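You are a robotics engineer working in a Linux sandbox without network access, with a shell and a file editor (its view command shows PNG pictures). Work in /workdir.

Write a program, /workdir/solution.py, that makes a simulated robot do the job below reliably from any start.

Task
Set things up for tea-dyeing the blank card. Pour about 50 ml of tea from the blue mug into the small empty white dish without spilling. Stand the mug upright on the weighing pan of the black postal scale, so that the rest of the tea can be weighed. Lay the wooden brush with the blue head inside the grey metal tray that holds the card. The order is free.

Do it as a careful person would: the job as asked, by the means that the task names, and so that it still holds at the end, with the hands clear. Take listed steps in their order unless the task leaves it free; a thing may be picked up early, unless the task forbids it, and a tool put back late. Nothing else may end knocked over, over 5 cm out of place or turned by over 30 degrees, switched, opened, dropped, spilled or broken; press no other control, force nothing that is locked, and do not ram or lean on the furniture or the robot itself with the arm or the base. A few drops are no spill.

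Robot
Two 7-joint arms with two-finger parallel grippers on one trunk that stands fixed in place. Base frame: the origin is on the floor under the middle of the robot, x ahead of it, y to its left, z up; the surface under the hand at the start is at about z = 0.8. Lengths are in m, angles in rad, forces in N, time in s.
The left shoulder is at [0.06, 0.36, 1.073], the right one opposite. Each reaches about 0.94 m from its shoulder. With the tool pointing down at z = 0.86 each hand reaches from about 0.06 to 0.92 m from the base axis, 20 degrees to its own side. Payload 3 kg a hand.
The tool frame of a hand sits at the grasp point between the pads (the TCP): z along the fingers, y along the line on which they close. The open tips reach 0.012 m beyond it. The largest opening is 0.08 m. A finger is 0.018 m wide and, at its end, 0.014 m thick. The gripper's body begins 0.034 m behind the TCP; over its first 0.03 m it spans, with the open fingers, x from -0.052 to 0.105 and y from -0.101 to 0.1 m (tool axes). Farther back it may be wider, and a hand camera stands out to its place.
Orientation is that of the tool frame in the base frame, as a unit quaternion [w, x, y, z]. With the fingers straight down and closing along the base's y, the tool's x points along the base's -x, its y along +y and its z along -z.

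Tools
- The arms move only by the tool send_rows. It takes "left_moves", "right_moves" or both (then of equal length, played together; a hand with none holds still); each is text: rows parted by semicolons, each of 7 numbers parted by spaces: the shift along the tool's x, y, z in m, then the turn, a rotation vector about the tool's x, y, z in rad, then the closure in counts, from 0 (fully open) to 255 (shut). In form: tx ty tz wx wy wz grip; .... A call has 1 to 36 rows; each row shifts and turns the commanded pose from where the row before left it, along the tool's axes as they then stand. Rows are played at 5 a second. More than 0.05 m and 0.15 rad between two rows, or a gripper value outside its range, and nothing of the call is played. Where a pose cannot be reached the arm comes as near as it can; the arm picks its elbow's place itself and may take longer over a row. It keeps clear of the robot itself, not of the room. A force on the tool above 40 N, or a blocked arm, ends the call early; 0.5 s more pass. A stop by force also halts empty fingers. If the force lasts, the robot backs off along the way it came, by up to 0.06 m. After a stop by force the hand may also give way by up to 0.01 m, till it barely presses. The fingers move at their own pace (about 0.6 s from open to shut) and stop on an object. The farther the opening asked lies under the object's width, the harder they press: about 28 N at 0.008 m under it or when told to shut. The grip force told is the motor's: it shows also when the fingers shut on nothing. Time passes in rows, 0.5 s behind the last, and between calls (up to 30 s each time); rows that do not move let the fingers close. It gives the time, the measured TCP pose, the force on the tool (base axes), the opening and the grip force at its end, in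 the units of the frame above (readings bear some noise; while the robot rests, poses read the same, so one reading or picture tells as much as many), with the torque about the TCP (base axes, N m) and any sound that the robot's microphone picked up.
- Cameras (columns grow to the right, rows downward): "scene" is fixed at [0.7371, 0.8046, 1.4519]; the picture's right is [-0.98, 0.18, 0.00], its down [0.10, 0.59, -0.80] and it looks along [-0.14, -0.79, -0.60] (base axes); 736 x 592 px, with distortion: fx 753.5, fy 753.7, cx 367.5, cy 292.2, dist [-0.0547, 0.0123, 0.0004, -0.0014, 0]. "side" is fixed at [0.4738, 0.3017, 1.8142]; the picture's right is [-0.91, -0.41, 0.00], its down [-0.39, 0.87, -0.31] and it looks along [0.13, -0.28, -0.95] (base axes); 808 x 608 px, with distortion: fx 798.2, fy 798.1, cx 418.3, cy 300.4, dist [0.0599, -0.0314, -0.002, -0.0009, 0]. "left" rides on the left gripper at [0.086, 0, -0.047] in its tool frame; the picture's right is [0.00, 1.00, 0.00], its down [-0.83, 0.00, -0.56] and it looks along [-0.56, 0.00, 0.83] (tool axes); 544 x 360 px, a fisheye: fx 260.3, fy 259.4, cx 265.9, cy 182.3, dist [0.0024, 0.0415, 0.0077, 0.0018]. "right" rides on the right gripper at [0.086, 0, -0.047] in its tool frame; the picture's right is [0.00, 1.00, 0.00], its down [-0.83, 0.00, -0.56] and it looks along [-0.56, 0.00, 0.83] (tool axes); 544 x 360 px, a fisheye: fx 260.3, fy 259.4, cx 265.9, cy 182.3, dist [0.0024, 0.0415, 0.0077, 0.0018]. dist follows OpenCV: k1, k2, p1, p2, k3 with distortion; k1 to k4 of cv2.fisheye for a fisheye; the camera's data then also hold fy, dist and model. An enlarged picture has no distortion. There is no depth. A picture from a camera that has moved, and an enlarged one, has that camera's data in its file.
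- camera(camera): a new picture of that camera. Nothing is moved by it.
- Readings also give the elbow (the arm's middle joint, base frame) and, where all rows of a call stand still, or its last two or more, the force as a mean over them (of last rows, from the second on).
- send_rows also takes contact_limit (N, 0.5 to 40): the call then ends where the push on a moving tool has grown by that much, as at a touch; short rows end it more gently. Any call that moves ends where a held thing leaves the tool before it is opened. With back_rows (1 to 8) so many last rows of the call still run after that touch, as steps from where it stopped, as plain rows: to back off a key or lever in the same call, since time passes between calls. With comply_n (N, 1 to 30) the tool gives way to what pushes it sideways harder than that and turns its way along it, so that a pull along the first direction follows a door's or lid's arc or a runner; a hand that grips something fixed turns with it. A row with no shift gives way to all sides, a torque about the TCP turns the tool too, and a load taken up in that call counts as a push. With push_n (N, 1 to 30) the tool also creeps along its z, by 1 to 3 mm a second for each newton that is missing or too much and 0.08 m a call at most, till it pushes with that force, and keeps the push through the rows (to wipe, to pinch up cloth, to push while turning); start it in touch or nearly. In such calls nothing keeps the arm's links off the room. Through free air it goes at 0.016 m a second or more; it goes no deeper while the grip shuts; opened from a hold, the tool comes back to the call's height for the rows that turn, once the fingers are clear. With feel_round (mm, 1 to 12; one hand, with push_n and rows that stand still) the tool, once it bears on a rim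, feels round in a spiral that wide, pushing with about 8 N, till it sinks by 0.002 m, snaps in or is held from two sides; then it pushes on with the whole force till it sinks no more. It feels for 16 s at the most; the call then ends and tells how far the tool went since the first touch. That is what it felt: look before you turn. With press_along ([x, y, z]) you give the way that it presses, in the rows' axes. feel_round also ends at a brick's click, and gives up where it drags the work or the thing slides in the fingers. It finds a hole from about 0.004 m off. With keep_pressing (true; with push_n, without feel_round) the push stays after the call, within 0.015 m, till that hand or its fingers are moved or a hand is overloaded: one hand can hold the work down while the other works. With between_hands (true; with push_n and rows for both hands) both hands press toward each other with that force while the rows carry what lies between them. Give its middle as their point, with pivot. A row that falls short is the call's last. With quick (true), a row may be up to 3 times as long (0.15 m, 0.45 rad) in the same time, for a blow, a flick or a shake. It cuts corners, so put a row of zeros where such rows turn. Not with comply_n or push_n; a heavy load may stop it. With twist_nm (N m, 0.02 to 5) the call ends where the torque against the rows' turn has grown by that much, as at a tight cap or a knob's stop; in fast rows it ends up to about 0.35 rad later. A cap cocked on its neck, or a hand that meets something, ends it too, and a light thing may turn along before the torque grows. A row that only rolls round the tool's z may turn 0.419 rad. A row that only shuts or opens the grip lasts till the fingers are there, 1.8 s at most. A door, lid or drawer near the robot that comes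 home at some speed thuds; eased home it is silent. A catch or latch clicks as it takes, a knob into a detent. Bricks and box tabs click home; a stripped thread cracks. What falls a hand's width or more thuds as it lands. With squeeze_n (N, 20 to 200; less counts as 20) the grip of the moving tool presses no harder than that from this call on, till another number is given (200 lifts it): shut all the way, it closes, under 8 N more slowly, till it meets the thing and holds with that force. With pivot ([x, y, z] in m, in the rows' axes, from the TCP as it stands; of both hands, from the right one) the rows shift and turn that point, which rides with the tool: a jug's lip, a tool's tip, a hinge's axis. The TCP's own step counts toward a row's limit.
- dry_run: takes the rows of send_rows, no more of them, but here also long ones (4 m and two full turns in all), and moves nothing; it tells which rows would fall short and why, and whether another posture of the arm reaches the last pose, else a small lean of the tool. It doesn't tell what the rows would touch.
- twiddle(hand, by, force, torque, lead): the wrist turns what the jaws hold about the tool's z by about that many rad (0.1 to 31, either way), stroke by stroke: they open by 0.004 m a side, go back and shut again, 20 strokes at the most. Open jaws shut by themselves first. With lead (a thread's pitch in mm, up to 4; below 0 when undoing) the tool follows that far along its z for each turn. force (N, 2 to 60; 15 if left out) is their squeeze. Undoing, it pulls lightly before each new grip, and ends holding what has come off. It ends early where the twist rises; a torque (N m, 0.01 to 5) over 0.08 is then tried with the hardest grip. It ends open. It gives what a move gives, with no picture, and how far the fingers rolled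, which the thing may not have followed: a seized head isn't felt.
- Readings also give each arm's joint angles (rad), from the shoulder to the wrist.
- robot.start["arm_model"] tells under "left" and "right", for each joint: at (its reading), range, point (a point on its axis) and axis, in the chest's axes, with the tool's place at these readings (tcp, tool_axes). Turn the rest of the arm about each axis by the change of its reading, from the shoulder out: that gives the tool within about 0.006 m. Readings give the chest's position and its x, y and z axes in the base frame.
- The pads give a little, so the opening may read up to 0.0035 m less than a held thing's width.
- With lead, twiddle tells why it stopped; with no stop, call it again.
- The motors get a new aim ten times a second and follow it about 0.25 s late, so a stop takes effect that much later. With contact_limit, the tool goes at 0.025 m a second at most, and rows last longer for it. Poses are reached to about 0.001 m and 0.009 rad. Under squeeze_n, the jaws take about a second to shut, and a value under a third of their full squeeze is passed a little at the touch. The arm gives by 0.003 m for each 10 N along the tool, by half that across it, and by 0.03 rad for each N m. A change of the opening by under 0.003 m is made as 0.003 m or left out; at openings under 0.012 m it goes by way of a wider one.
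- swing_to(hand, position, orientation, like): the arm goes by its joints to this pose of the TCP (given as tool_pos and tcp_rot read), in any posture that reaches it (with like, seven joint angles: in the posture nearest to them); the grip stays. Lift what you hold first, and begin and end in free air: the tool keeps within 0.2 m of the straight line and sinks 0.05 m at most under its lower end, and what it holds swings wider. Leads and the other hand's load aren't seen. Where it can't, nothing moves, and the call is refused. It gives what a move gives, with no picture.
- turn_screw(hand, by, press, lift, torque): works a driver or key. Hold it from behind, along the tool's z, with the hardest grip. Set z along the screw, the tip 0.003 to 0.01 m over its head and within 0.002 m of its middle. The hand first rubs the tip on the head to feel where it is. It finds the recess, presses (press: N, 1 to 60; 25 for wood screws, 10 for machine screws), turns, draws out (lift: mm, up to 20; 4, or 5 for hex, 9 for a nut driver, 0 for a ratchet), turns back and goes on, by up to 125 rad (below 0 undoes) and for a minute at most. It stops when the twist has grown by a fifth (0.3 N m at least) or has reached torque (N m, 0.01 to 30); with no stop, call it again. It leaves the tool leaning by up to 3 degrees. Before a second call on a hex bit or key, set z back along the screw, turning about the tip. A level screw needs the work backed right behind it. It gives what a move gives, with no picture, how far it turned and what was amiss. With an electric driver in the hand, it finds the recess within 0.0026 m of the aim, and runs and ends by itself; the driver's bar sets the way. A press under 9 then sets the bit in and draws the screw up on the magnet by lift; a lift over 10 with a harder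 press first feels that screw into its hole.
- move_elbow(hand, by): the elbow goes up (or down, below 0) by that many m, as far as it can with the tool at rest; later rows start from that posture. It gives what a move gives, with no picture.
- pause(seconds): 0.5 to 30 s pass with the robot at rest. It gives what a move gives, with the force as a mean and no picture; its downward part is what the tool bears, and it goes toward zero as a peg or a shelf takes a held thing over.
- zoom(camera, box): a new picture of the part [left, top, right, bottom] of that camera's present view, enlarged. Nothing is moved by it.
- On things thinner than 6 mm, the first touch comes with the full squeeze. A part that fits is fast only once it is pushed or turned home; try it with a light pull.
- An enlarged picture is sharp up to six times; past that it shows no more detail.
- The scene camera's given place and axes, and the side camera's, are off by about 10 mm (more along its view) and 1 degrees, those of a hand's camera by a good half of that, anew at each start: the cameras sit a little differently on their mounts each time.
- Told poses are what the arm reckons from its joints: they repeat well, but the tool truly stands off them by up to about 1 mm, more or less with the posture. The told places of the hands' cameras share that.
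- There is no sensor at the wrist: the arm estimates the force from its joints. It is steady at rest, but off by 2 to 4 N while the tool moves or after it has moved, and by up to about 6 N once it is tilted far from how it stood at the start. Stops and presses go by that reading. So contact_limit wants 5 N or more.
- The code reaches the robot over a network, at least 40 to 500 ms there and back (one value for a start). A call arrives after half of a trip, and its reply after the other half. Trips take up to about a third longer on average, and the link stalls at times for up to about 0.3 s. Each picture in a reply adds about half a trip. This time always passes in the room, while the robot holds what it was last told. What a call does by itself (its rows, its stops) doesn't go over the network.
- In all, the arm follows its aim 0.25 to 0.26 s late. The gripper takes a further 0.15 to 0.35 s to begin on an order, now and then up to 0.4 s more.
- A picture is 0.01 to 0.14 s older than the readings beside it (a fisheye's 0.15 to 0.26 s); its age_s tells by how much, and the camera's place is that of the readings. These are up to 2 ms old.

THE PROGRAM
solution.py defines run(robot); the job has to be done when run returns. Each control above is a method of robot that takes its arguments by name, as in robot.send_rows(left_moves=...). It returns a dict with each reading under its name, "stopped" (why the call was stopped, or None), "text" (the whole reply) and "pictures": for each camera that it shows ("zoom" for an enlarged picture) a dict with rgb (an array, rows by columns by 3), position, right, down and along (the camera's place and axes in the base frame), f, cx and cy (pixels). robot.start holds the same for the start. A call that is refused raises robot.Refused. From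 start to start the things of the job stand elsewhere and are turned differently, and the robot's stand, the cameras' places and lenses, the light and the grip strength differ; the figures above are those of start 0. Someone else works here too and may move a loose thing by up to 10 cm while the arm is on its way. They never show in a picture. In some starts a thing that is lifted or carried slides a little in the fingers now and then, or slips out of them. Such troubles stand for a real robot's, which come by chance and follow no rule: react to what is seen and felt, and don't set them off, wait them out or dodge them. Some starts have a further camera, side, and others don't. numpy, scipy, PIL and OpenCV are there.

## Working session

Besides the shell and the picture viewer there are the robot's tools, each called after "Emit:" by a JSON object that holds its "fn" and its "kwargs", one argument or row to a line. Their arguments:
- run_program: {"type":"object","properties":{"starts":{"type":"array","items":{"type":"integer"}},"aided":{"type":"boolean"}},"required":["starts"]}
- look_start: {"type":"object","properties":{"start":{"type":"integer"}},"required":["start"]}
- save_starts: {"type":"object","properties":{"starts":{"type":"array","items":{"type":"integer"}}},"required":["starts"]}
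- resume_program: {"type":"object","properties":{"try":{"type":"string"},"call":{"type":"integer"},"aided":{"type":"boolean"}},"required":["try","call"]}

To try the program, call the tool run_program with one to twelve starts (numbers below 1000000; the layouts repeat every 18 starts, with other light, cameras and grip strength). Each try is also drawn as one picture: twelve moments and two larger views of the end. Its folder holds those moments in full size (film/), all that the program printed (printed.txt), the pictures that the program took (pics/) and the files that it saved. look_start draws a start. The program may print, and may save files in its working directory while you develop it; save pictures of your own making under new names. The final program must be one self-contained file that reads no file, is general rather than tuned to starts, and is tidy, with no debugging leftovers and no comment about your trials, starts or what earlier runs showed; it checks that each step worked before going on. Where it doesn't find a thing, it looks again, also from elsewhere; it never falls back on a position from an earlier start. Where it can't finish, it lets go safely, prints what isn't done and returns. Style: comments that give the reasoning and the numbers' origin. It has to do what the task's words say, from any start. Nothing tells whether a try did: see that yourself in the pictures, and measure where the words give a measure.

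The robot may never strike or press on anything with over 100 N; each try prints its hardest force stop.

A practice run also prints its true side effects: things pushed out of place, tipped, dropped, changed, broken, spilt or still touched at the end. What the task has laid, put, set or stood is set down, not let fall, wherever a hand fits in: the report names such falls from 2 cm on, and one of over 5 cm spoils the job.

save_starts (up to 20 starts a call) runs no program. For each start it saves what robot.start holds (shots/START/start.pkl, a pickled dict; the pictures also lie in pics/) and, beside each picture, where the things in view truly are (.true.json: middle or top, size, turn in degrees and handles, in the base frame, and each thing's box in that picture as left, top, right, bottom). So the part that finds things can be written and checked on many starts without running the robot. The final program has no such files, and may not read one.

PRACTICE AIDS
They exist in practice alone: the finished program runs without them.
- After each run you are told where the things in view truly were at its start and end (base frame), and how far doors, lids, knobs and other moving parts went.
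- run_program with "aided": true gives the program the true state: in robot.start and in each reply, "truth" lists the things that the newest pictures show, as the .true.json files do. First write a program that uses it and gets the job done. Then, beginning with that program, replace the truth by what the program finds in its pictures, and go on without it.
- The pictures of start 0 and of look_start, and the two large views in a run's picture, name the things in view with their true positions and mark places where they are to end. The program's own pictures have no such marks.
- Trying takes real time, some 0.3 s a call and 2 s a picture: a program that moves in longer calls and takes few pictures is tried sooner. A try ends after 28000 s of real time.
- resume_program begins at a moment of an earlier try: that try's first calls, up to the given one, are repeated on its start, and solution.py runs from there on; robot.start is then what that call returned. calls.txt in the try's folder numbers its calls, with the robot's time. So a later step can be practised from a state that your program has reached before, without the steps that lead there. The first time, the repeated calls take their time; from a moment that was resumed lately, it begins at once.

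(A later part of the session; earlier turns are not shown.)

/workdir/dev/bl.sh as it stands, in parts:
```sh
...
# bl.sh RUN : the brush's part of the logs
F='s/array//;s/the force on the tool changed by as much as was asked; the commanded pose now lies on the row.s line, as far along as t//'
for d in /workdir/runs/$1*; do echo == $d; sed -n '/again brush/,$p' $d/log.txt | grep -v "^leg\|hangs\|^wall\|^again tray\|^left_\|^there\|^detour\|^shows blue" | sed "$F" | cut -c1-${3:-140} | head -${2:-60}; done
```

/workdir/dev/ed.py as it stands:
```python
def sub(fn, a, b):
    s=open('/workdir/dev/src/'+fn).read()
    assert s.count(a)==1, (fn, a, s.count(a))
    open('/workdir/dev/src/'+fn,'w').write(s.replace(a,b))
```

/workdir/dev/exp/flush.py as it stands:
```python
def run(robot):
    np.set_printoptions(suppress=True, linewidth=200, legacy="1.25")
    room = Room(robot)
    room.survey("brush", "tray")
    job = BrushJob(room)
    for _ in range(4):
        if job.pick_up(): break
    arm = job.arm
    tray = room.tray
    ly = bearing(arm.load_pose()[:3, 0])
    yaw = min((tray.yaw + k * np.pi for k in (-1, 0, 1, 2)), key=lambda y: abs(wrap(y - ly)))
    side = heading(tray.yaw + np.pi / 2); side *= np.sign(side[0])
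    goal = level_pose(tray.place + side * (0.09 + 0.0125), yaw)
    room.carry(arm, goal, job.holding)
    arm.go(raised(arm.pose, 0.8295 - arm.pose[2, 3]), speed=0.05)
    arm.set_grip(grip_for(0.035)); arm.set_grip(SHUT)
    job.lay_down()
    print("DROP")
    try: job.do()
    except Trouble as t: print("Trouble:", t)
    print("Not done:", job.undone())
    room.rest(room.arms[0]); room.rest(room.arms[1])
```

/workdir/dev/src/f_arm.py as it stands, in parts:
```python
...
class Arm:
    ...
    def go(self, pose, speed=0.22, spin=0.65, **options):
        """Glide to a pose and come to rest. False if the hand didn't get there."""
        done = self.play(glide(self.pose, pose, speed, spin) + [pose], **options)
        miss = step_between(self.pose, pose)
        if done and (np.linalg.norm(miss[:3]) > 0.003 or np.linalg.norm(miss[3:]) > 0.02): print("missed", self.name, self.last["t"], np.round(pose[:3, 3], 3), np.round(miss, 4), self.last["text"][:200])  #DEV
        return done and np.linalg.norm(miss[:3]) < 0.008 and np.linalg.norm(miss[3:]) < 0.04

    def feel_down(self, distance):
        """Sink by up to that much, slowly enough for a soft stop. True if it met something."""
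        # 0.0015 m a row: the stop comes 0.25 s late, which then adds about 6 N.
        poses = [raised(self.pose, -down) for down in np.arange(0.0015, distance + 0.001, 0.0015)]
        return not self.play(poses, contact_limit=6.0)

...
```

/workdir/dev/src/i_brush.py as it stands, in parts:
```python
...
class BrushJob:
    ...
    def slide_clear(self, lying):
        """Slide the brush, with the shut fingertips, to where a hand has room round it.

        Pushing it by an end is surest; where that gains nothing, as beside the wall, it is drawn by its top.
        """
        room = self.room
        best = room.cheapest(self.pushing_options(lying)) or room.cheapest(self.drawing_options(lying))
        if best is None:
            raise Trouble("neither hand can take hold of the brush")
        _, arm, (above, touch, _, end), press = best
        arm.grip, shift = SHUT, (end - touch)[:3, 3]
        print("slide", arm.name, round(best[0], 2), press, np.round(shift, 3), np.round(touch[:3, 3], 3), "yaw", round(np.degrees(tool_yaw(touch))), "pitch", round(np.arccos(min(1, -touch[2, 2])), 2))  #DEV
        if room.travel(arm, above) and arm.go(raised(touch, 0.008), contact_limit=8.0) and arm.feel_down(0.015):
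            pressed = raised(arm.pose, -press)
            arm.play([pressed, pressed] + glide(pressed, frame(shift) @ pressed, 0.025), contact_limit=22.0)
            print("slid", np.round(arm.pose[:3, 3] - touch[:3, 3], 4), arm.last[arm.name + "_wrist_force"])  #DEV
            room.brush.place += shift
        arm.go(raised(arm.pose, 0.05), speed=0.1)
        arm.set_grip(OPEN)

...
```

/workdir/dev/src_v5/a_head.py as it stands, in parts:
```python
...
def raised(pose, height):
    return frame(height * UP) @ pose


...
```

Emit:
{"fn": "run_program", "kwargs": {
  "starts": [9,1,12,15,13,7]
}}

```text
start 9: the program ran to its end; ended at 169 s after 105 calls; force stops 0; side effects: none; picture: runs/042_start9/film.png
truly, at the start (base frame, m): mug middle [0.799, 0.152, 0.847], turned 73.0 degrees; dye dish middle [0.58, 0.144, 0.815], turned -90.0 degrees; postal scale pan top [0.628, 0.284, 0.818], turned -90.0 degrees; paste brush middle [0.769, -0.072, 0.806], turned 78.0 degrees; dyeing tray top [0.621, -0.175, 0.802], turned 88.0 degrees; spray bottle trigger middle [0.83, -0.255, 0.98], turned to -0.0 degrees (shut 0.0, open 20.0); dyeing tray middle [0.621, -0.175, 0.807], turned 88.0 degrees; blank dyeing card middle [0.621, -0.175, 0.802], turned 91.0 degrees; postal scale tare button middle [0.524, 0.229, 0.819], slid to -0.0 (shut 0.0, open 0.002); spray bottle middle [0.83, -0.286, 0.912], turned -90.0 degrees; postal scale middle [0.61, 0.284, 0.809], turned -90.0 degrees; sponge middle [0.59, -0.35, 0.816]; bee seal die middle [0.55, 0.51, 0.844], turned -90.0 degrees; wax pellet middle [0.629, 0.401, 0.805], turned -39.0 degrees; wax pellet middle [0.651, 0.404, 0.805], turned 29.0 degrees; wax pellet middle [0.631, 0.423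, 0.805], turned -56.0 degrees
truly, at the end (base frame, m): mug middle [0.799, 0.152, 0.847], turned 73.0 degrees; dye dish middle [0.58, 0.144, 0.815], turned -90.0 degrees; postal scale pan top [0.628, 0.284, 0.818], turned -90.0 degrees; paste brush middle [0.614, -0.172, 0.808], turned 114.0 degrees; dyeing tray top [0.617, -0.174, 0.802], turned 89.0 degrees; bee seal die middle [0.55, 0.51, 0.844], turned -90.0 degrees; sponge middle [0.59, -0.35, 0.816]; postal scale tare button middle [0.524, 0.229, 0.819], slid to -0.0 (shut 0.0, open 0.002); stone tile middle [0.56, 0.62, 0.804], turned -90.0 degrees; wax pellet middle [0.631, 0.423, 0.805], turned -56.0 degrees; wax pellet middle [0.629, 0.401, 0.805], turned -39.0 degrees; wax pellet middle [0.647, 0.454, 0.805], turned -22.0 degrees; wax pellet middle [0.647, 0.439, 0.805], turned -5.0 degrees; wax pellet middle [0.649, 0.424, 0.805], turned 12.0 degrees; dyeing tray middle [0.617, -0.174, 0.807], turned 89.0 degrees; wax pellet tray middle [0.65, 0.43, 0.806], turned -90.0 degrees
truly, parts that move: spray bottle trigger turns from 0 (shut) to 20 (open) degrees: -0 at the start, -0 to -0 on the way, -0 at the end; postal scale tare button slides from 0 (shut) to 2 (open) mm: -0 at the start, -0 to -0 on the way, -0 at the end; right supply cupboard door turns from 0 (shut) to 108 (open) degrees: 0 at the start, 0 to 0 on the way, 0 at the end
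Not done: []

start 1: the program ran to its end; ended at 210 s after 134 calls; force stops 0; side effects: none; picture: runs/042_start1/film.png
truly, at the start (base frame, m): mug middle [0.811, 0.073, 0.847], turned 141.0 degrees; dye dish middle [0.547, 0.121, 0.815], turned -163.0 degrees; postal scale pan top [0.578, 0.276, 0.818], turned -90.0 degrees; paste brush middle [0.77, -0.126, 0.806], turned -97.0 degrees; dyeing tray top [0.569, -0.109, 0.802], turned -97.0 degrees; spray bottle trigger middle [0.78, -0.264, 0.98], turned to -0.0 degrees (shut 0.0, open 20.0); postal scale tare button middle [0.474, 0.221, 0.819], slid to -0.0 (shut 0.0, open 0.002); sponge middle [0.54, -0.35, 0.816]; dyeing tray middle [0.569, -0.109, 0.807], turned -97.0 degrees; blank dyeing card middle [0.569, -0.109, 0.802], turned -94.0 degrees; postal scale middle [0.56, 0.276, 0.809], turned -90.0 degrees; spray bottle middle [0.78, -0.295, 0.912], turned -90.0 degrees; wax pellet middle [0.579, 0.401, 0.805], turned -39.0 degrees; wax pellet middle [0.601, 0.404, 0.805], turned 29.0 degrees; wax pellet middle [0.581, 0.423, 0.805], turned -56.0 degrees; wax pellet middle [0.619, 0.406, 0.805], turned 97.0 degrees
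truly, at the end (base frame, m): mug middle [0.811, 0.073, 0.847], turned 141.0 degrees; dye dish middle [0.547, 0.121, 0.815], turned -163.0 degrees; postal scale pan top [0.578, 0.276, 0.818], turned -90.0 degrees; paste brush middle [0.565, -0.106, 0.808], turned 58.0 degrees; dyeing tray top [0.567, -0.108, 0.802], turned -97.0 degrees; bee seal die middle [0.5, 0.51, 0.844], turned -90.0 degrees; sponge middle [0.54, -0.35, 0.816]; wax pellet middle [0.581, 0.423, 0.805], turned -56.0 degrees; wax pellet middle [0.579, 0.401, 0.805], turned -39.0 degrees; stone tile middle [0.51, 0.62, 0.804], turned -90.0 degrees; wax pellet middle [0.597, 0.454, 0.805], turned -22.0 degrees; wax pellet middle [0.597, 0.439, 0.805], turned -5.0 degrees; wax pellet middle [0.599, 0.424, 0.805], turned 12.0 degrees; wax pellet tray middle [0.6, 0.43, 0.806], turned -90.0 degrees; wax pellet middle [0.601, 0.404, 0.805], turned 29.0 degrees; postal scale tare button middle [0.474, 0.221, 0.819], slid to -0.0 (shut 0.0, open 0.002)
truly, parts that move: spray bottle trigger turns from 0 (shut) to 20 (open) degrees: -0 at the start, -0 to -0 on the way, -0 at the end; postal scale tare button slides from 0 (shut) to 2 (open) mm: -0 at the start, -0 to -0 on the way, -0 at the end; right supply cupboard door turns from 0 (shut) to 108 (open) degrees: 0 at the start, 0 to 0 on the way, 0 at the end
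Not done: []

start 12: the program ran to its end; ended at 130 s after 80 calls; force stops 0; side effects: none; picture: runs/042_start12/film.png
truly, at the start (base frame, m): mug middle [0.725, 0.124, 0.847], turned -92.0 degrees; dye dish middle [0.53, 0.116, 0.815], turned -90.0 degrees; postal scale pan top [0.578, 0.256, 0.818], turned -90.0 degrees; paste brush middle [0.746, -0.088, 0.806], turned -94.0 degrees; dyeing tray top [0.566, -0.136, 0.802], turned 72.0 degrees; spray bottle trigger middle [0.78, -0.284, 0.98], turned to -0.0 degrees (shut 0.0, open 20.0); spray bottle middle [0.78, -0.315, 0.912], turned -90.0 degrees; postal scale middle [0.56, 0.256, 0.809], turned -90.0 degrees; wax pellet middle [0.619, 0.406, 0.805], turned 97.0 degrees; wax pellet middle [0.601, 0.404, 0.805], turned 29.0 degrees; wax pellet middle [0.579, 0.401, 0.805], turned -39.0 degrees; wax pellet middle [0.621, 0.422, 0.805], turned 80.0 degrees; wax pellet middle [0.599, 0.424, 0.805], turned 12.0 degrees; wax pellet middle [0.581, 0.423, 0.805], turned -56.0 degrees; wax pellet middle [0.622, 0.436, 0.805], turned 63.0 degrees; wax pellet tray middle [0.6, 0.43, 0.806], turned -90.0 degrees
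truly, at the end (base frame, m): mug middle [0.725, 0.124, 0.847], turned -92.0 degrees; dye dish middle [0.53, 0.116, 0.815], turned -90.0 degrees; postal scale pan top [0.578, 0.256, 0.818], turned -90.0 degrees; paste brush middle [0.557, -0.14, 0.808], turned -134.0 degrees; dyeing tray top [0.566, -0.136, 0.802], turned 72.0 degrees; bee seal die middle [0.5, 0.51, 0.844], turned -90.0 degrees; sponge middle [0.54, -0.35, 0.816]; wax pellet middle [0.581, 0.423, 0.805], turned -56.0 degrees; wax pellet middle [0.583, 0.442, 0.805], turned -73.0 degrees; wax pellet middle [0.584, 0.457, 0.805], turned -90.0 degrees; wax pellet middle [0.579, 0.401, 0.805], turned -39.0 degrees; stone tile middle [0.51, 0.62, 0.804], turned -90.0 degrees; wax pellet middle [0.597, 0.454, 0.805], turned -22.0 degrees; wax pellet middle [0.597, 0.439, 0.805], turned -5.0 degrees; wax pellet middle [0.599, 0.424, 0.805], turned 12.0 degrees; wax pellet tray middle [0.6, 0.43, 0.806], turned -90.0 degrees
truly, parts that move: spray bottle trigger turns from 0 (shut) to 20 (open) degrees: -0 at the start, -0 to -0 on the way, -0 at the end; postal scale tare button slides from 0 (shut) to 2 (open) mm: -0 at the start, -0 to -0 on the way, -0 at the end; right supply cupboard door turns from 0 (shut) to 108 (open) degrees: 0 at the start, 0 to 0 on the way, 0 at the end
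Not done: []

start 15: the program ran to its end; ended at 201 s after 114 calls; force stops 0; side effects: none; picture: runs/042_start15/film.png
truly, at the start (base frame, m): mug middle [0.763, 0.085, 0.847], turned 168.0 degrees; dye dish middle [0.526, 0.08, 0.815], turned -90.0 degrees; postal scale pan top [0.574, 0.22, 0.818], turned -90.0 degrees; paste brush middle [0.706, -0.119, 0.806], turned 58.0 degrees; dyeing tray top [0.502, -0.14, 0.802], turned -101.0 degrees; postal scale middle [0.556, 0.22, 0.809], turned -90.0 degrees; spray bottle trigger middle [0.776, -0.319, 0.98], turned to -0.0 degrees (shut 0.0, open 20.0); postal scale tare button middle [0.47, 0.165, 0.819], slid to -0.0 (shut 0.0, open 0.002); dyeing tray middle [0.502, -0.14, 0.807], turned -101.0 degrees; blank dyeing card middle [0.502, -0.14, 0.802], turned -98.0 degrees; sponge middle [0.49, -0.35, 0.816]; wax pellet middle [0.551, 0.404, 0.805], turned 29.0 degrees; wax pellet middle [0.569, 0.406, 0.805], turned 97.0 degrees; wax pellet middle [0.529, 0.401, 0.805], turned -39.0 degrees; wax pellet middle [0.571, 0.422, 0.805], turned 80.0 degrees; wax pellet middle [0.549, 0.424, 0.805], turned 12.0 degrees
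truly, at the end (base frame, m): mug middle [0.763, 0.085, 0.847], turned 168.0 degrees; dye dish middle [0.526, 0.08, 0.815], turned -90.0 degrees; postal scale pan top [0.574, 0.22, 0.818], turned -90.0 degrees; paste brush middle [0.498, -0.146, 0.808], turned 54.0 degrees; dyeing tray top [0.502, -0.141, 0.802], turned -101.0 degrees; bee seal die middle [0.45, 0.51, 0.844], turned -90.0 degrees; sponge middle [0.49, -0.35, 0.816]; wax pellet middle [0.533, 0.442, 0.805], turned -73.0 degrees; wax pellet middle [0.531, 0.423, 0.805], turned -56.0 degrees; wax pellet middle [0.534, 0.457, 0.805], turned -90.0 degrees; wax pellet middle [0.529, 0.401, 0.805], turned -39.0 degrees; wax pellet middle [0.547, 0.454, 0.805], turned -22.0 degrees; wax pellet middle [0.547, 0.439, 0.805], turned -5.0 degrees; wax pellet middle [0.549, 0.424, 0.805], turned 12.0 degrees; wax pellet tray middle [0.55, 0.43, 0.806], turned -90.0 degrees; wax pellet middle [0.551, 0.404, 0.805], turned 29.0 degrees
truly, parts that move: spray bottle trigger turns from 0 (shut) to 20 (open) degrees: -0 at the start, -0 to -0 on the way, -0 at the end; postal scale tare button slides from 0 (shut) to 2 (open) mm: -0 at the start, -0 to -0 on the way, -0 at the end; right supply cupboard door turns from 0 (shut) to 108 (open) degrees: 0 at the start, 0 to 0 on the way, 0 at the end
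Not done: []

start 13: the program ran to its end; ended at 245 s after 137 calls; force stops 0; side effects: none; picture: runs/042_start13/film.png
truly, at the start (base frame, m): mug middle [0.788, 0.239, 0.847], turned 73.0 degrees; dye dish middle [0.53, 0.197, 0.815], turned -90.0 degrees; postal scale pan top [0.578, 0.337, 0.818], turned -90.0 degrees; paste brush middle [0.649, -0.293, 0.806], turned -97.0 degrees; dyeing tray top [0.56, 0.017, 0.802], turned -90.0 degrees; postal scale middle [0.56, 0.337, 0.809], turned -90.0 degrees; postal scale tare button middle [0.474, 0.282, 0.819], slid to -0.0 (shut 0.0, open 0.002); spray bottle trigger middle [0.78, -0.202, 0.98], turned to -0.0 degrees (shut 0.0, open 20.0); wax pellet middle [0.601, 0.454, 0.805], turned 29.0 degrees; wax pellet middle [0.582, 0.473, 0.805], turned -56.0 degrees; wax pellet middle [0.599, 0.474, 0.805], turned 12.0 degrees; wax pellet middle [0.621, 0.472, 0.805], turned 80.0 degrees; wax pellet tray middle [0.6, 0.48, 0.806], turned -90.0 degrees; wax pellet middle [0.583, 0.492, 0.805], turned -73.0 degrees; wax pellet middle [0.597, 0.489, 0.805], turned -5.0 degrees; bee seal die middle [0.5, 0.56, 0.844], turned -90.0 degrees
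truly, at the end (base frame, m): mug middle [0.788, 0.239, 0.847], turned 73.0 degrees; dye dish middle [0.53, 0.197, 0.815], turned -90.0 degrees; postal scale pan top [0.578, 0.337, 0.818], turned -90.0 degrees; paste brush middle [0.559, 0.013, 0.808], turned -64.0 degrees; dyeing tray top [0.559, 0.017, 0.802], turned -90.0 degrees; bee seal die middle [0.5, 0.56, 0.844], turned -90.0 degrees; sponge middle [0.54, -0.3, 0.816]; postal scale tare button middle [0.474, 0.282, 0.819], slid to -0.0 (shut 0.0, open 0.002); wax pellet middle [0.582, 0.473, 0.805], turned -56.0 degrees; postal scale middle [0.56, 0.337, 0.809], turned -90.0 degrees; wax pellet middle [0.597, 0.489, 0.805], turned -5.0 degrees; wax pellet tray middle [0.6, 0.48, 0.806], turned -90.0 degrees; wax pellet middle [0.619, 0.456, 0.805], turned 97.0 degrees; stone tile middle [0.51, 0.67, 0.804], turned -90.0 degrees; wax warmer switch middle [0.639, 0.61, 0.822], turned to 8.0 degrees (shut 8.0, open -8.0); spray bottle trigger middle [0.78, -0.202, 0.98], turned to -0.0 degrees (shut 0.0, open 20.0)
truly, parts that move: postal scale tare button slides from 0 (shut) to 2 (open) mm: -0 at the start, -0 to -0 on the way, -0 at the end; spray bottle trigger turns from 0 (shut) to 20 (open) degrees: -0 at the start, -0 to -0 on the way, -0 at the end; right supply cupboard door turns from 0 (shut) to 108 (open) degrees: 0 at the start, 0 to 0 on the way, 0 at the end; wax warmer switch turns from 8 (shut) to -8 (open) degrees: 8 at the start, 8 to 8 on the way, 8 at the end
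Not done: []

start 7: the program ran to its end; ended at 174 s after 95 calls; force stops 0; side effects: none; picture: runs/042_start7/film.png
truly, at the start (base frame, m): mug middle [0.782, 0.076, 0.847], turned 79.0 degrees; dye dish middle [0.554, 0.13, 0.815], turned -90.0 degrees; postal scale pan top [0.602, 0.27, 0.818], turned -90.0 degrees; paste brush middle [0.788, -0.117, 0.806], turned 120.0 degrees; dyeing tray top [0.584, -0.05, 0.802], turned -90.0 degrees; postal scale tare button middle [0.498, 0.215, 0.819], slid to -0.0 (shut 0.0, open 0.002); dyeing tray middle [0.584, -0.05, 0.807], turned -90.0 degrees; blank dyeing card middle [0.584, -0.05, 0.802], turned -87.0 degrees; postal scale middle [0.584, 0.27, 0.809], turned -90.0 degrees; spray bottle trigger middle [0.804, -0.269, 0.98], turned to -0.0 degrees (shut 0.0, open 20.0); sponge middle [0.54, -0.3, 0.816]; wax pellet middle [0.579, 0.451, 0.805], turned -39.0 degrees; wax pellet middle [0.601, 0.454, 0.805], turned 29.0 degrees; wax pellet middle [0.582, 0.473, 0.805], turned -56.0 degrees; wax pellet middle [0.619, 0.456, 0.805], turned 97.0 degrees; wax pellet middle [0.599, 0.474, 0.805], turned 12.0 degrees
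truly, at the end (base frame, m): mug middle [0.782, 0.076, 0.847], turned 79.0 degrees; dye dish middle [0.554, 0.13, 0.815], turned -90.0 degrees; postal scale pan top [0.602, 0.27, 0.818], turned -90.0 degrees; paste brush middle [0.581, -0.058, 0.808], turned -115.0 degrees; dyeing tray top [0.583, -0.052, 0.802], turned -90.0 degrees; bee seal die middle [0.5, 0.56, 0.844], turned -90.0 degrees; sponge middle [0.54, -0.3, 0.816]; wax pellet middle [0.579, 0.451, 0.805], turned -39.0 degrees; wax pellet middle [0.582, 0.473, 0.805], turned -56.0 degrees; wax pellet middle [0.583, 0.492, 0.805], turned -73.0 degrees; wax pellet middle [0.584, 0.507, 0.805], turned -90.0 degrees; wax pellet middle [0.599, 0.474, 0.805], turned 12.0 degrees; wax pellet middle [0.597, 0.489, 0.805], turned -5.0 degrees; wax pellet middle [0.601, 0.454, 0.805], turned 29.0 degrees; wax pellet middle [0.597, 0.504, 0.805], turned -22.0 degrees; wax pellet tray middle [0.6, 0.48, 0.806], turned -90.0 degrees
truly, parts that move: postal scale tare button slides from 0 (shut) to 2 (open) mm: -0 at the start, -0 to -0 on the way, -0 at the end; spray bottle trigger turns from 0 (shut) to 20 (open) degrees: -0 at the start, -0 to -0 on the way, -0 at the end; right supply cupboard door turns from 0 (shut) to 108 (open) degrees: 0 at the start, 0 to 0 on the way, 0 at the end
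Not done: []
```

```bash
cd /workdir/dev; F='s/array//;s/the force on the tool changed by as much as was asked; the commanded pose now lies on the row.s line, as far along as t//'
for d in /workdir/runs/042*; do echo == $d; sed -n '/DROP/,$p' $d/log.txt | grep -v "^leg\|hangs\|^wall\|^again tray\|^left_\|^there\|^detour\|^shows\|^stopped.*changed" | sed "$F" | cut -c1-120 | head -24; done
```

```text
== /workdir/runs/042_start1
DROP
laid [ 0.6819 -0.1173  0.808 ] -91 -0.0562
again brush (([ 0.6818, -0.1178,  0.808 ]), -90, 1.88)
space [ 0.682  -0.1176  0.808 ] -87 ends [0. 0.]
grasp right 2.66 [ 0.683 -0.143  0.812] yaw -87 pitch 0.0 0.026 along 0.025
touch [ 0.001  -0.0004  0.0134] 0.006 [1.2, 0.2, -0.1]
touch [0.003  0.0005 0.0094] 0.006 [-1.2, -0.4, 1.4]
touch [-0.0018 -0.      0.0139] 0.006 [0.9, 0.2, 1.4]
laid [ 0.6822 -0.1166  0.808 ] -90 -0.0589
again brush (([ 0.6819, -0.1171,  0.808 ]), -90, 1.88)
space [ 0.6824 -0.1167  0.808 ] -88 ends [0. 0.]
grasp right 2.37 [ 0.683 -0.142  0.812] yaw -88 pitch 0.0 0.028 along 0.025
touch [-0.0001  0.0007  0.0134] 0.006 [0.8, 0.8, -1.2]
touch [0.0036 0.0003 0.0091] 0.006 [1.4, 0.2, 1.2]
touch [-0.0017  0.0007  0.0139] 0.006 [1.2, -0.8, 1.7]
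laid [ 0.6819 -0.1165  0.808 ] -90 -0.0595
again brush (([ 0.6822, -0.1173,  0.808 ]), -89, 1.9)
space [ 0.6833 -0.1174  0.808 ] -88 ends [0. 0.]
slide left -1.06 0.0035 [0.03  0.052 0.   ] [ 0.689 -0.122  0.821] yaw -40 pitch 0.1
slid [0.0298 0.049  0.0015] [-4.1, -2.1, 6.5]
missed left 139.2 [ 0.719 -0.073  0.873] [-0.001  -0.0032 -0.0029  0.0038 -0.0013  0.0017] t: 139.2
laid [ 0.7106 -0.0715  0.808 ] -89 -0.0839
again brush (([ 0.71  , -0.0725,  0.808 ]), -89, 1.9)
grasp right 0.68 [ 0.71  -0.058  0.812] yaw -89 pitch 0.0 0.04 along -0.015
== /workdir/runs/042_start12
DROP
laid [ 0.6649 -0.1642  0.808 ] -106 -0.0385
again brush (([ 0.6655, -0.1676,  0.808 ]), -106, 1.88)
space [ 0.6637 -0.1673  0.8108] -106 ends [2. 4.]
slide right -0.47 -0.002 [0.033 0.115 0.   ] [ 0.629 -0.287  0.812] yaw -16 pitch 0.0
slid [0.0331 0.1155 0.0021] [-0.4, 0.7, -1.8]
laid [ 0.7108 -0.0571  0.808 ] -113 -0.1167
again brush (([ 0.7127, -0.0624,  0.808 ]), -113, 1.89)
grasp right 0.6 [ 0.719 -0.049  0.812] yaw 67 pitch 0.0 0.037 along -0.015
touch [ 0.0002 -0.0001  0.0012] 0.006 [0.6, 0.4, 0.0]
shut 0.0158
  lies [ 1. -1.  0.] 0.5 0.21
lay [ 0.5703 -0.1264  0.8163] 0.0158 [0.7, -0.1, -1.0]
laid [ 0.5588 -0.135   0.808 ] -134 0.0196
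Not done: []
== /workdir/runs/042_start13
DROP
laid [0.6712 0.0166 0.808 ] -89 -0.0426
again brush (([0.6681, 0.0093, 0.808 ]), -89, 1.86)
space [0.6685 0.0096 0.808 ] -90 ends [0. 0.]
slide right -0.95 0.0035 [ 0.045 -0.078  0.   ] [0.668 0.01  0.82 ] yaw 0 pitch 0.0
laid [0.6707 0.0173 0.808 ] -89 -0.0439
again brush (([0.6683, 0.0088, 0.808 ]), -90, 1.86)
space [0.6678 0.0094 0.8085] -91 ends [0. 1.]
slide right -1.01 0.0035 [ 0.03  -0.052  0.   ] [0.668 0.009 0.821] yaw 0 pitch 0.0
laid [0.6708 0.0161 0.808 ] -90 -0.0433
again brush (([0.6684, 0.0097, 0.808 ]), -89, 1.87)
space [0.669  0.0097 0.808 ] -90 ends [0. 0.]
slide right -1.1 0.0035 [ 0.03  -0.052  0.   ] [0.669 0.01  0.82 ] yaw 0 pitch 0.0
slid [ 0.0304 -0.0517  0.0054] [-1.2, -0.2, -1.3]
laid [0.6707 0.0131 0.808 ] -88 -0.0457
again brush (([0.6673, 0.012 , 0.808 ]), -88, 1.86)
space [0.6677 0.0122 0.808 ] -88 ends [0. 0.]
slide right -1.0 0.0035 [ 0.03  -0.052  0.   ] [0.668 0.012 0.82 ] yaw 0 pitch 0.0
slid [ 0.0292 -0.0487  0.0015] [-4.4, 4.9, 4.4]
missed right 190.4 [ 0.697 -0.036  0.872] [ 0.0015  0.0033 -0.0039 -0.     -0.002  -0.002 ] t: 190.4
laid [ 0.6985 -0.0327  0.808 ] -89 -0.0764
again brush (([ 0.6979, -0.0324,  0.808 ]), -89, 1.87)
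grasp right 0.72 [ 0.698 -0.017  0.812] yaw -89 pitch 0.0 0.042 along -0.015
touch [-0.     -0.0004  0.0008] 0.006 [-0.7, -1.5, -0.3]
== /workdir/runs/042_start15
DROP
laid [ 0.6069 -0.1617  0.808 ] 77 -0.0414
again brush (([ 0.606 , -0.1585,  0.808 ]), 78, 1.83)
space [ 0.6019 -0.1598  0.8139] 79 ends [2. 9.]
slide right -0.45 0.0035 [ 0.016 -0.089  0.   ] [ 0.609 -0.157  0.827] yaw 20 pitch 0.1
slid [ 0.0157 -0.0889  0.0012] [0.3, -1.0, 0.8]
laid [ 0.606  -0.1711  0.808 ] 75 -0.0456
again brush (([ 0.6061, -0.1692,  0.808 ]), 75, 1.85)
space [ 0.6045 -0.1697  0.8103] 74 ends [4. 1.]
slide right -0.82 0.0035 [ 0.016 -0.089  0.   ] [ 0.612 -0.167  0.824] yaw 20 pitch 0.1
slid [ 0.0163 -0.0862 -0.0013] [-0.4, 3.3, 6.7]
missed right 113.3 [ 0.628 -0.253  0.872] [-0.0014  0.0014 -0.0029 -0.002  -0.0004 -0.0002] t: 113.3
laid [ 0.6203 -0.2562  0.808 ] 74 -0.0873
again brush (([ 0.6225, -0.2539,  0.808 ]), 74, 1.86)
grasp right 0.7 [ 0.624 -0.249  0.812] yaw 74 pitch 0.0 0.045 along 0.005
touch [ 0.     -0.0003  0.0005] 0.006 [-1.3, -0.1, 0.4]
shut 0.0198
  lies [2. 0. 0.] 0.5 0.22
stopped right 142.3 stopped in row 6 (right hand): the held thing left the tool; the commanded pose is now the measured 
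lay [ 0.61   -0.2061  0.8464] 0.0 [1.1, -1.4, 0.2]
laid [ 0.6137 -0.2216  0.808 ] 71 -0.0703
again brush (([ 0.6154, -0.2188,  0.808 ]), 71, 1.85)
grasp right 0.83 [ 0.617 -0.214  0.812] yaw 71 pitch 0.0 0.033 along 0.005
touch [0.0002 0.0003 0.0006] 0.006 [0.5, -1.4, -0.4]
== /workdir/runs/042_start7
DROP
laid [ 0.6945 -0.0493  0.808 ] 86 -0.047
again brush (([ 0.6932, -0.0468,  0.808 ]), 86, 1.86)
space [ 0.6909 -0.0476  0.8114] 86 ends [4. 3.]
slide right 0.92 0.0035 [ 0.016 -0.089  0.   ] [ 0.698 -0.045  0.825] yaw 20 pitch 0.1
slid [ 0.015  -0.087  -0.0022] [0.3, 4.8, 4.6]
missed right 92.9 [ 0.713 -0.132  0.873] [-0.0009  0.0015 -0.0029 -0.002  -0.0004  0.0001] t: 92.9
laid [ 0.7082 -0.1345  0.808 ] 84 -0.0709
again brush (([ 0.7082, -0.1334,  0.808 ]), 84, 1.87)
grasp right 1.15 [ 0.7   -0.203  0.815] yaw -96 pitch 0.3 0.04 along -0.07
touch [0.0006 0.     0.0007] 0.006 [-0.2, 0.6, 0.6]
shut 0.0165
  lies [1. 0. 0.] 0.5 0.24
lay [0.6108 0.0059 0.8182] 0.0163 [1.6, 0.6, 0.6]
laid [ 0.5852 -0.0542  0.808 ] -115 0.015
Not done: []
== /workdir/runs/042_start9
DROP
laid [ 0.7289 -0.1767  0.808 ] 91 -0.0392
again brush (([ 0.7284, -0.174 ,  0.808 ]), 92, 1.87)
space [ 0.7268 -0.1751  0.8104] 94 ends [0. 5.]
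slide left -0.34 0.0035 [0.045 0.078 0.   ] [ 0.728 -0.152  0.826] yaw -40 pitch 0.4
slid [0.0458 0.078  0.0051] [-1.5, 1.6, -0.2]
laid [ 0.7314 -0.1742  0.808 ] 87 -0.0487
again brush (([ 0.7331, -0.1729,  0.808 ]), 87, 1.88)
grasp right 2.47 [ 0.733 -0.168  0.814] yaw -93 pitch 0.2 0.023 along 0.005
missed right 105.8 [ 0.733 -0.168  0.822] [ 0.0008 -0.0008  0.0046 -0.0037 -0.0044  0.0014] t: 105.8
touch [ 0.0001 -0.0001  0.0135] 0.006 [-0.8, 1.0, 0.8]
touch [ 0.0036 -0.0001  0.0084] 0.006 [-0.2, 0.6, -0.4]
touch [-0.0016  0.      0.0135] 0.006 [-1.9, -0.3, 1.1]
laid [ 0.7313 -0.1743  0.808 ] 87 -0.0492
again brush (([ 0.7333, -0.1731,  0.808 ]), 87, 1.87)
grasp right 2.44 [ 0.734 -0.168  0.814] yaw -93 pitch 0.2 0.024 along 0.005
touch [-0.0001 -0.0002  0.0009] 0.006 [0.8, 0.3, -0.7]
shut 0.0194
  lies [ 1.  -0.5  0. ] 0.5 0.33
lay [ 0.6128 -0.17    0.8172] 0.0194 [-1.2, 0.0, 1.7]
laid [ 0.6152 -0.1752  0.808 ] 114 0.0202
Not done: []
```

```bash
cd /workdir/dev
python3 - <<'E'
from ed import sub
sub('i_brush.py','arm.go(raised(touch, 0.008), contact_limit=8.0) and arm.feel_down(0.015):','arm.go(raised(touch, 0.016), contact_limit=8.0) and arm.feel_down(0.023):')
E
./build.sh "DEVOPT.update(record=True,display=True)"
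```

```text
1936 /workdir/solution.py
```

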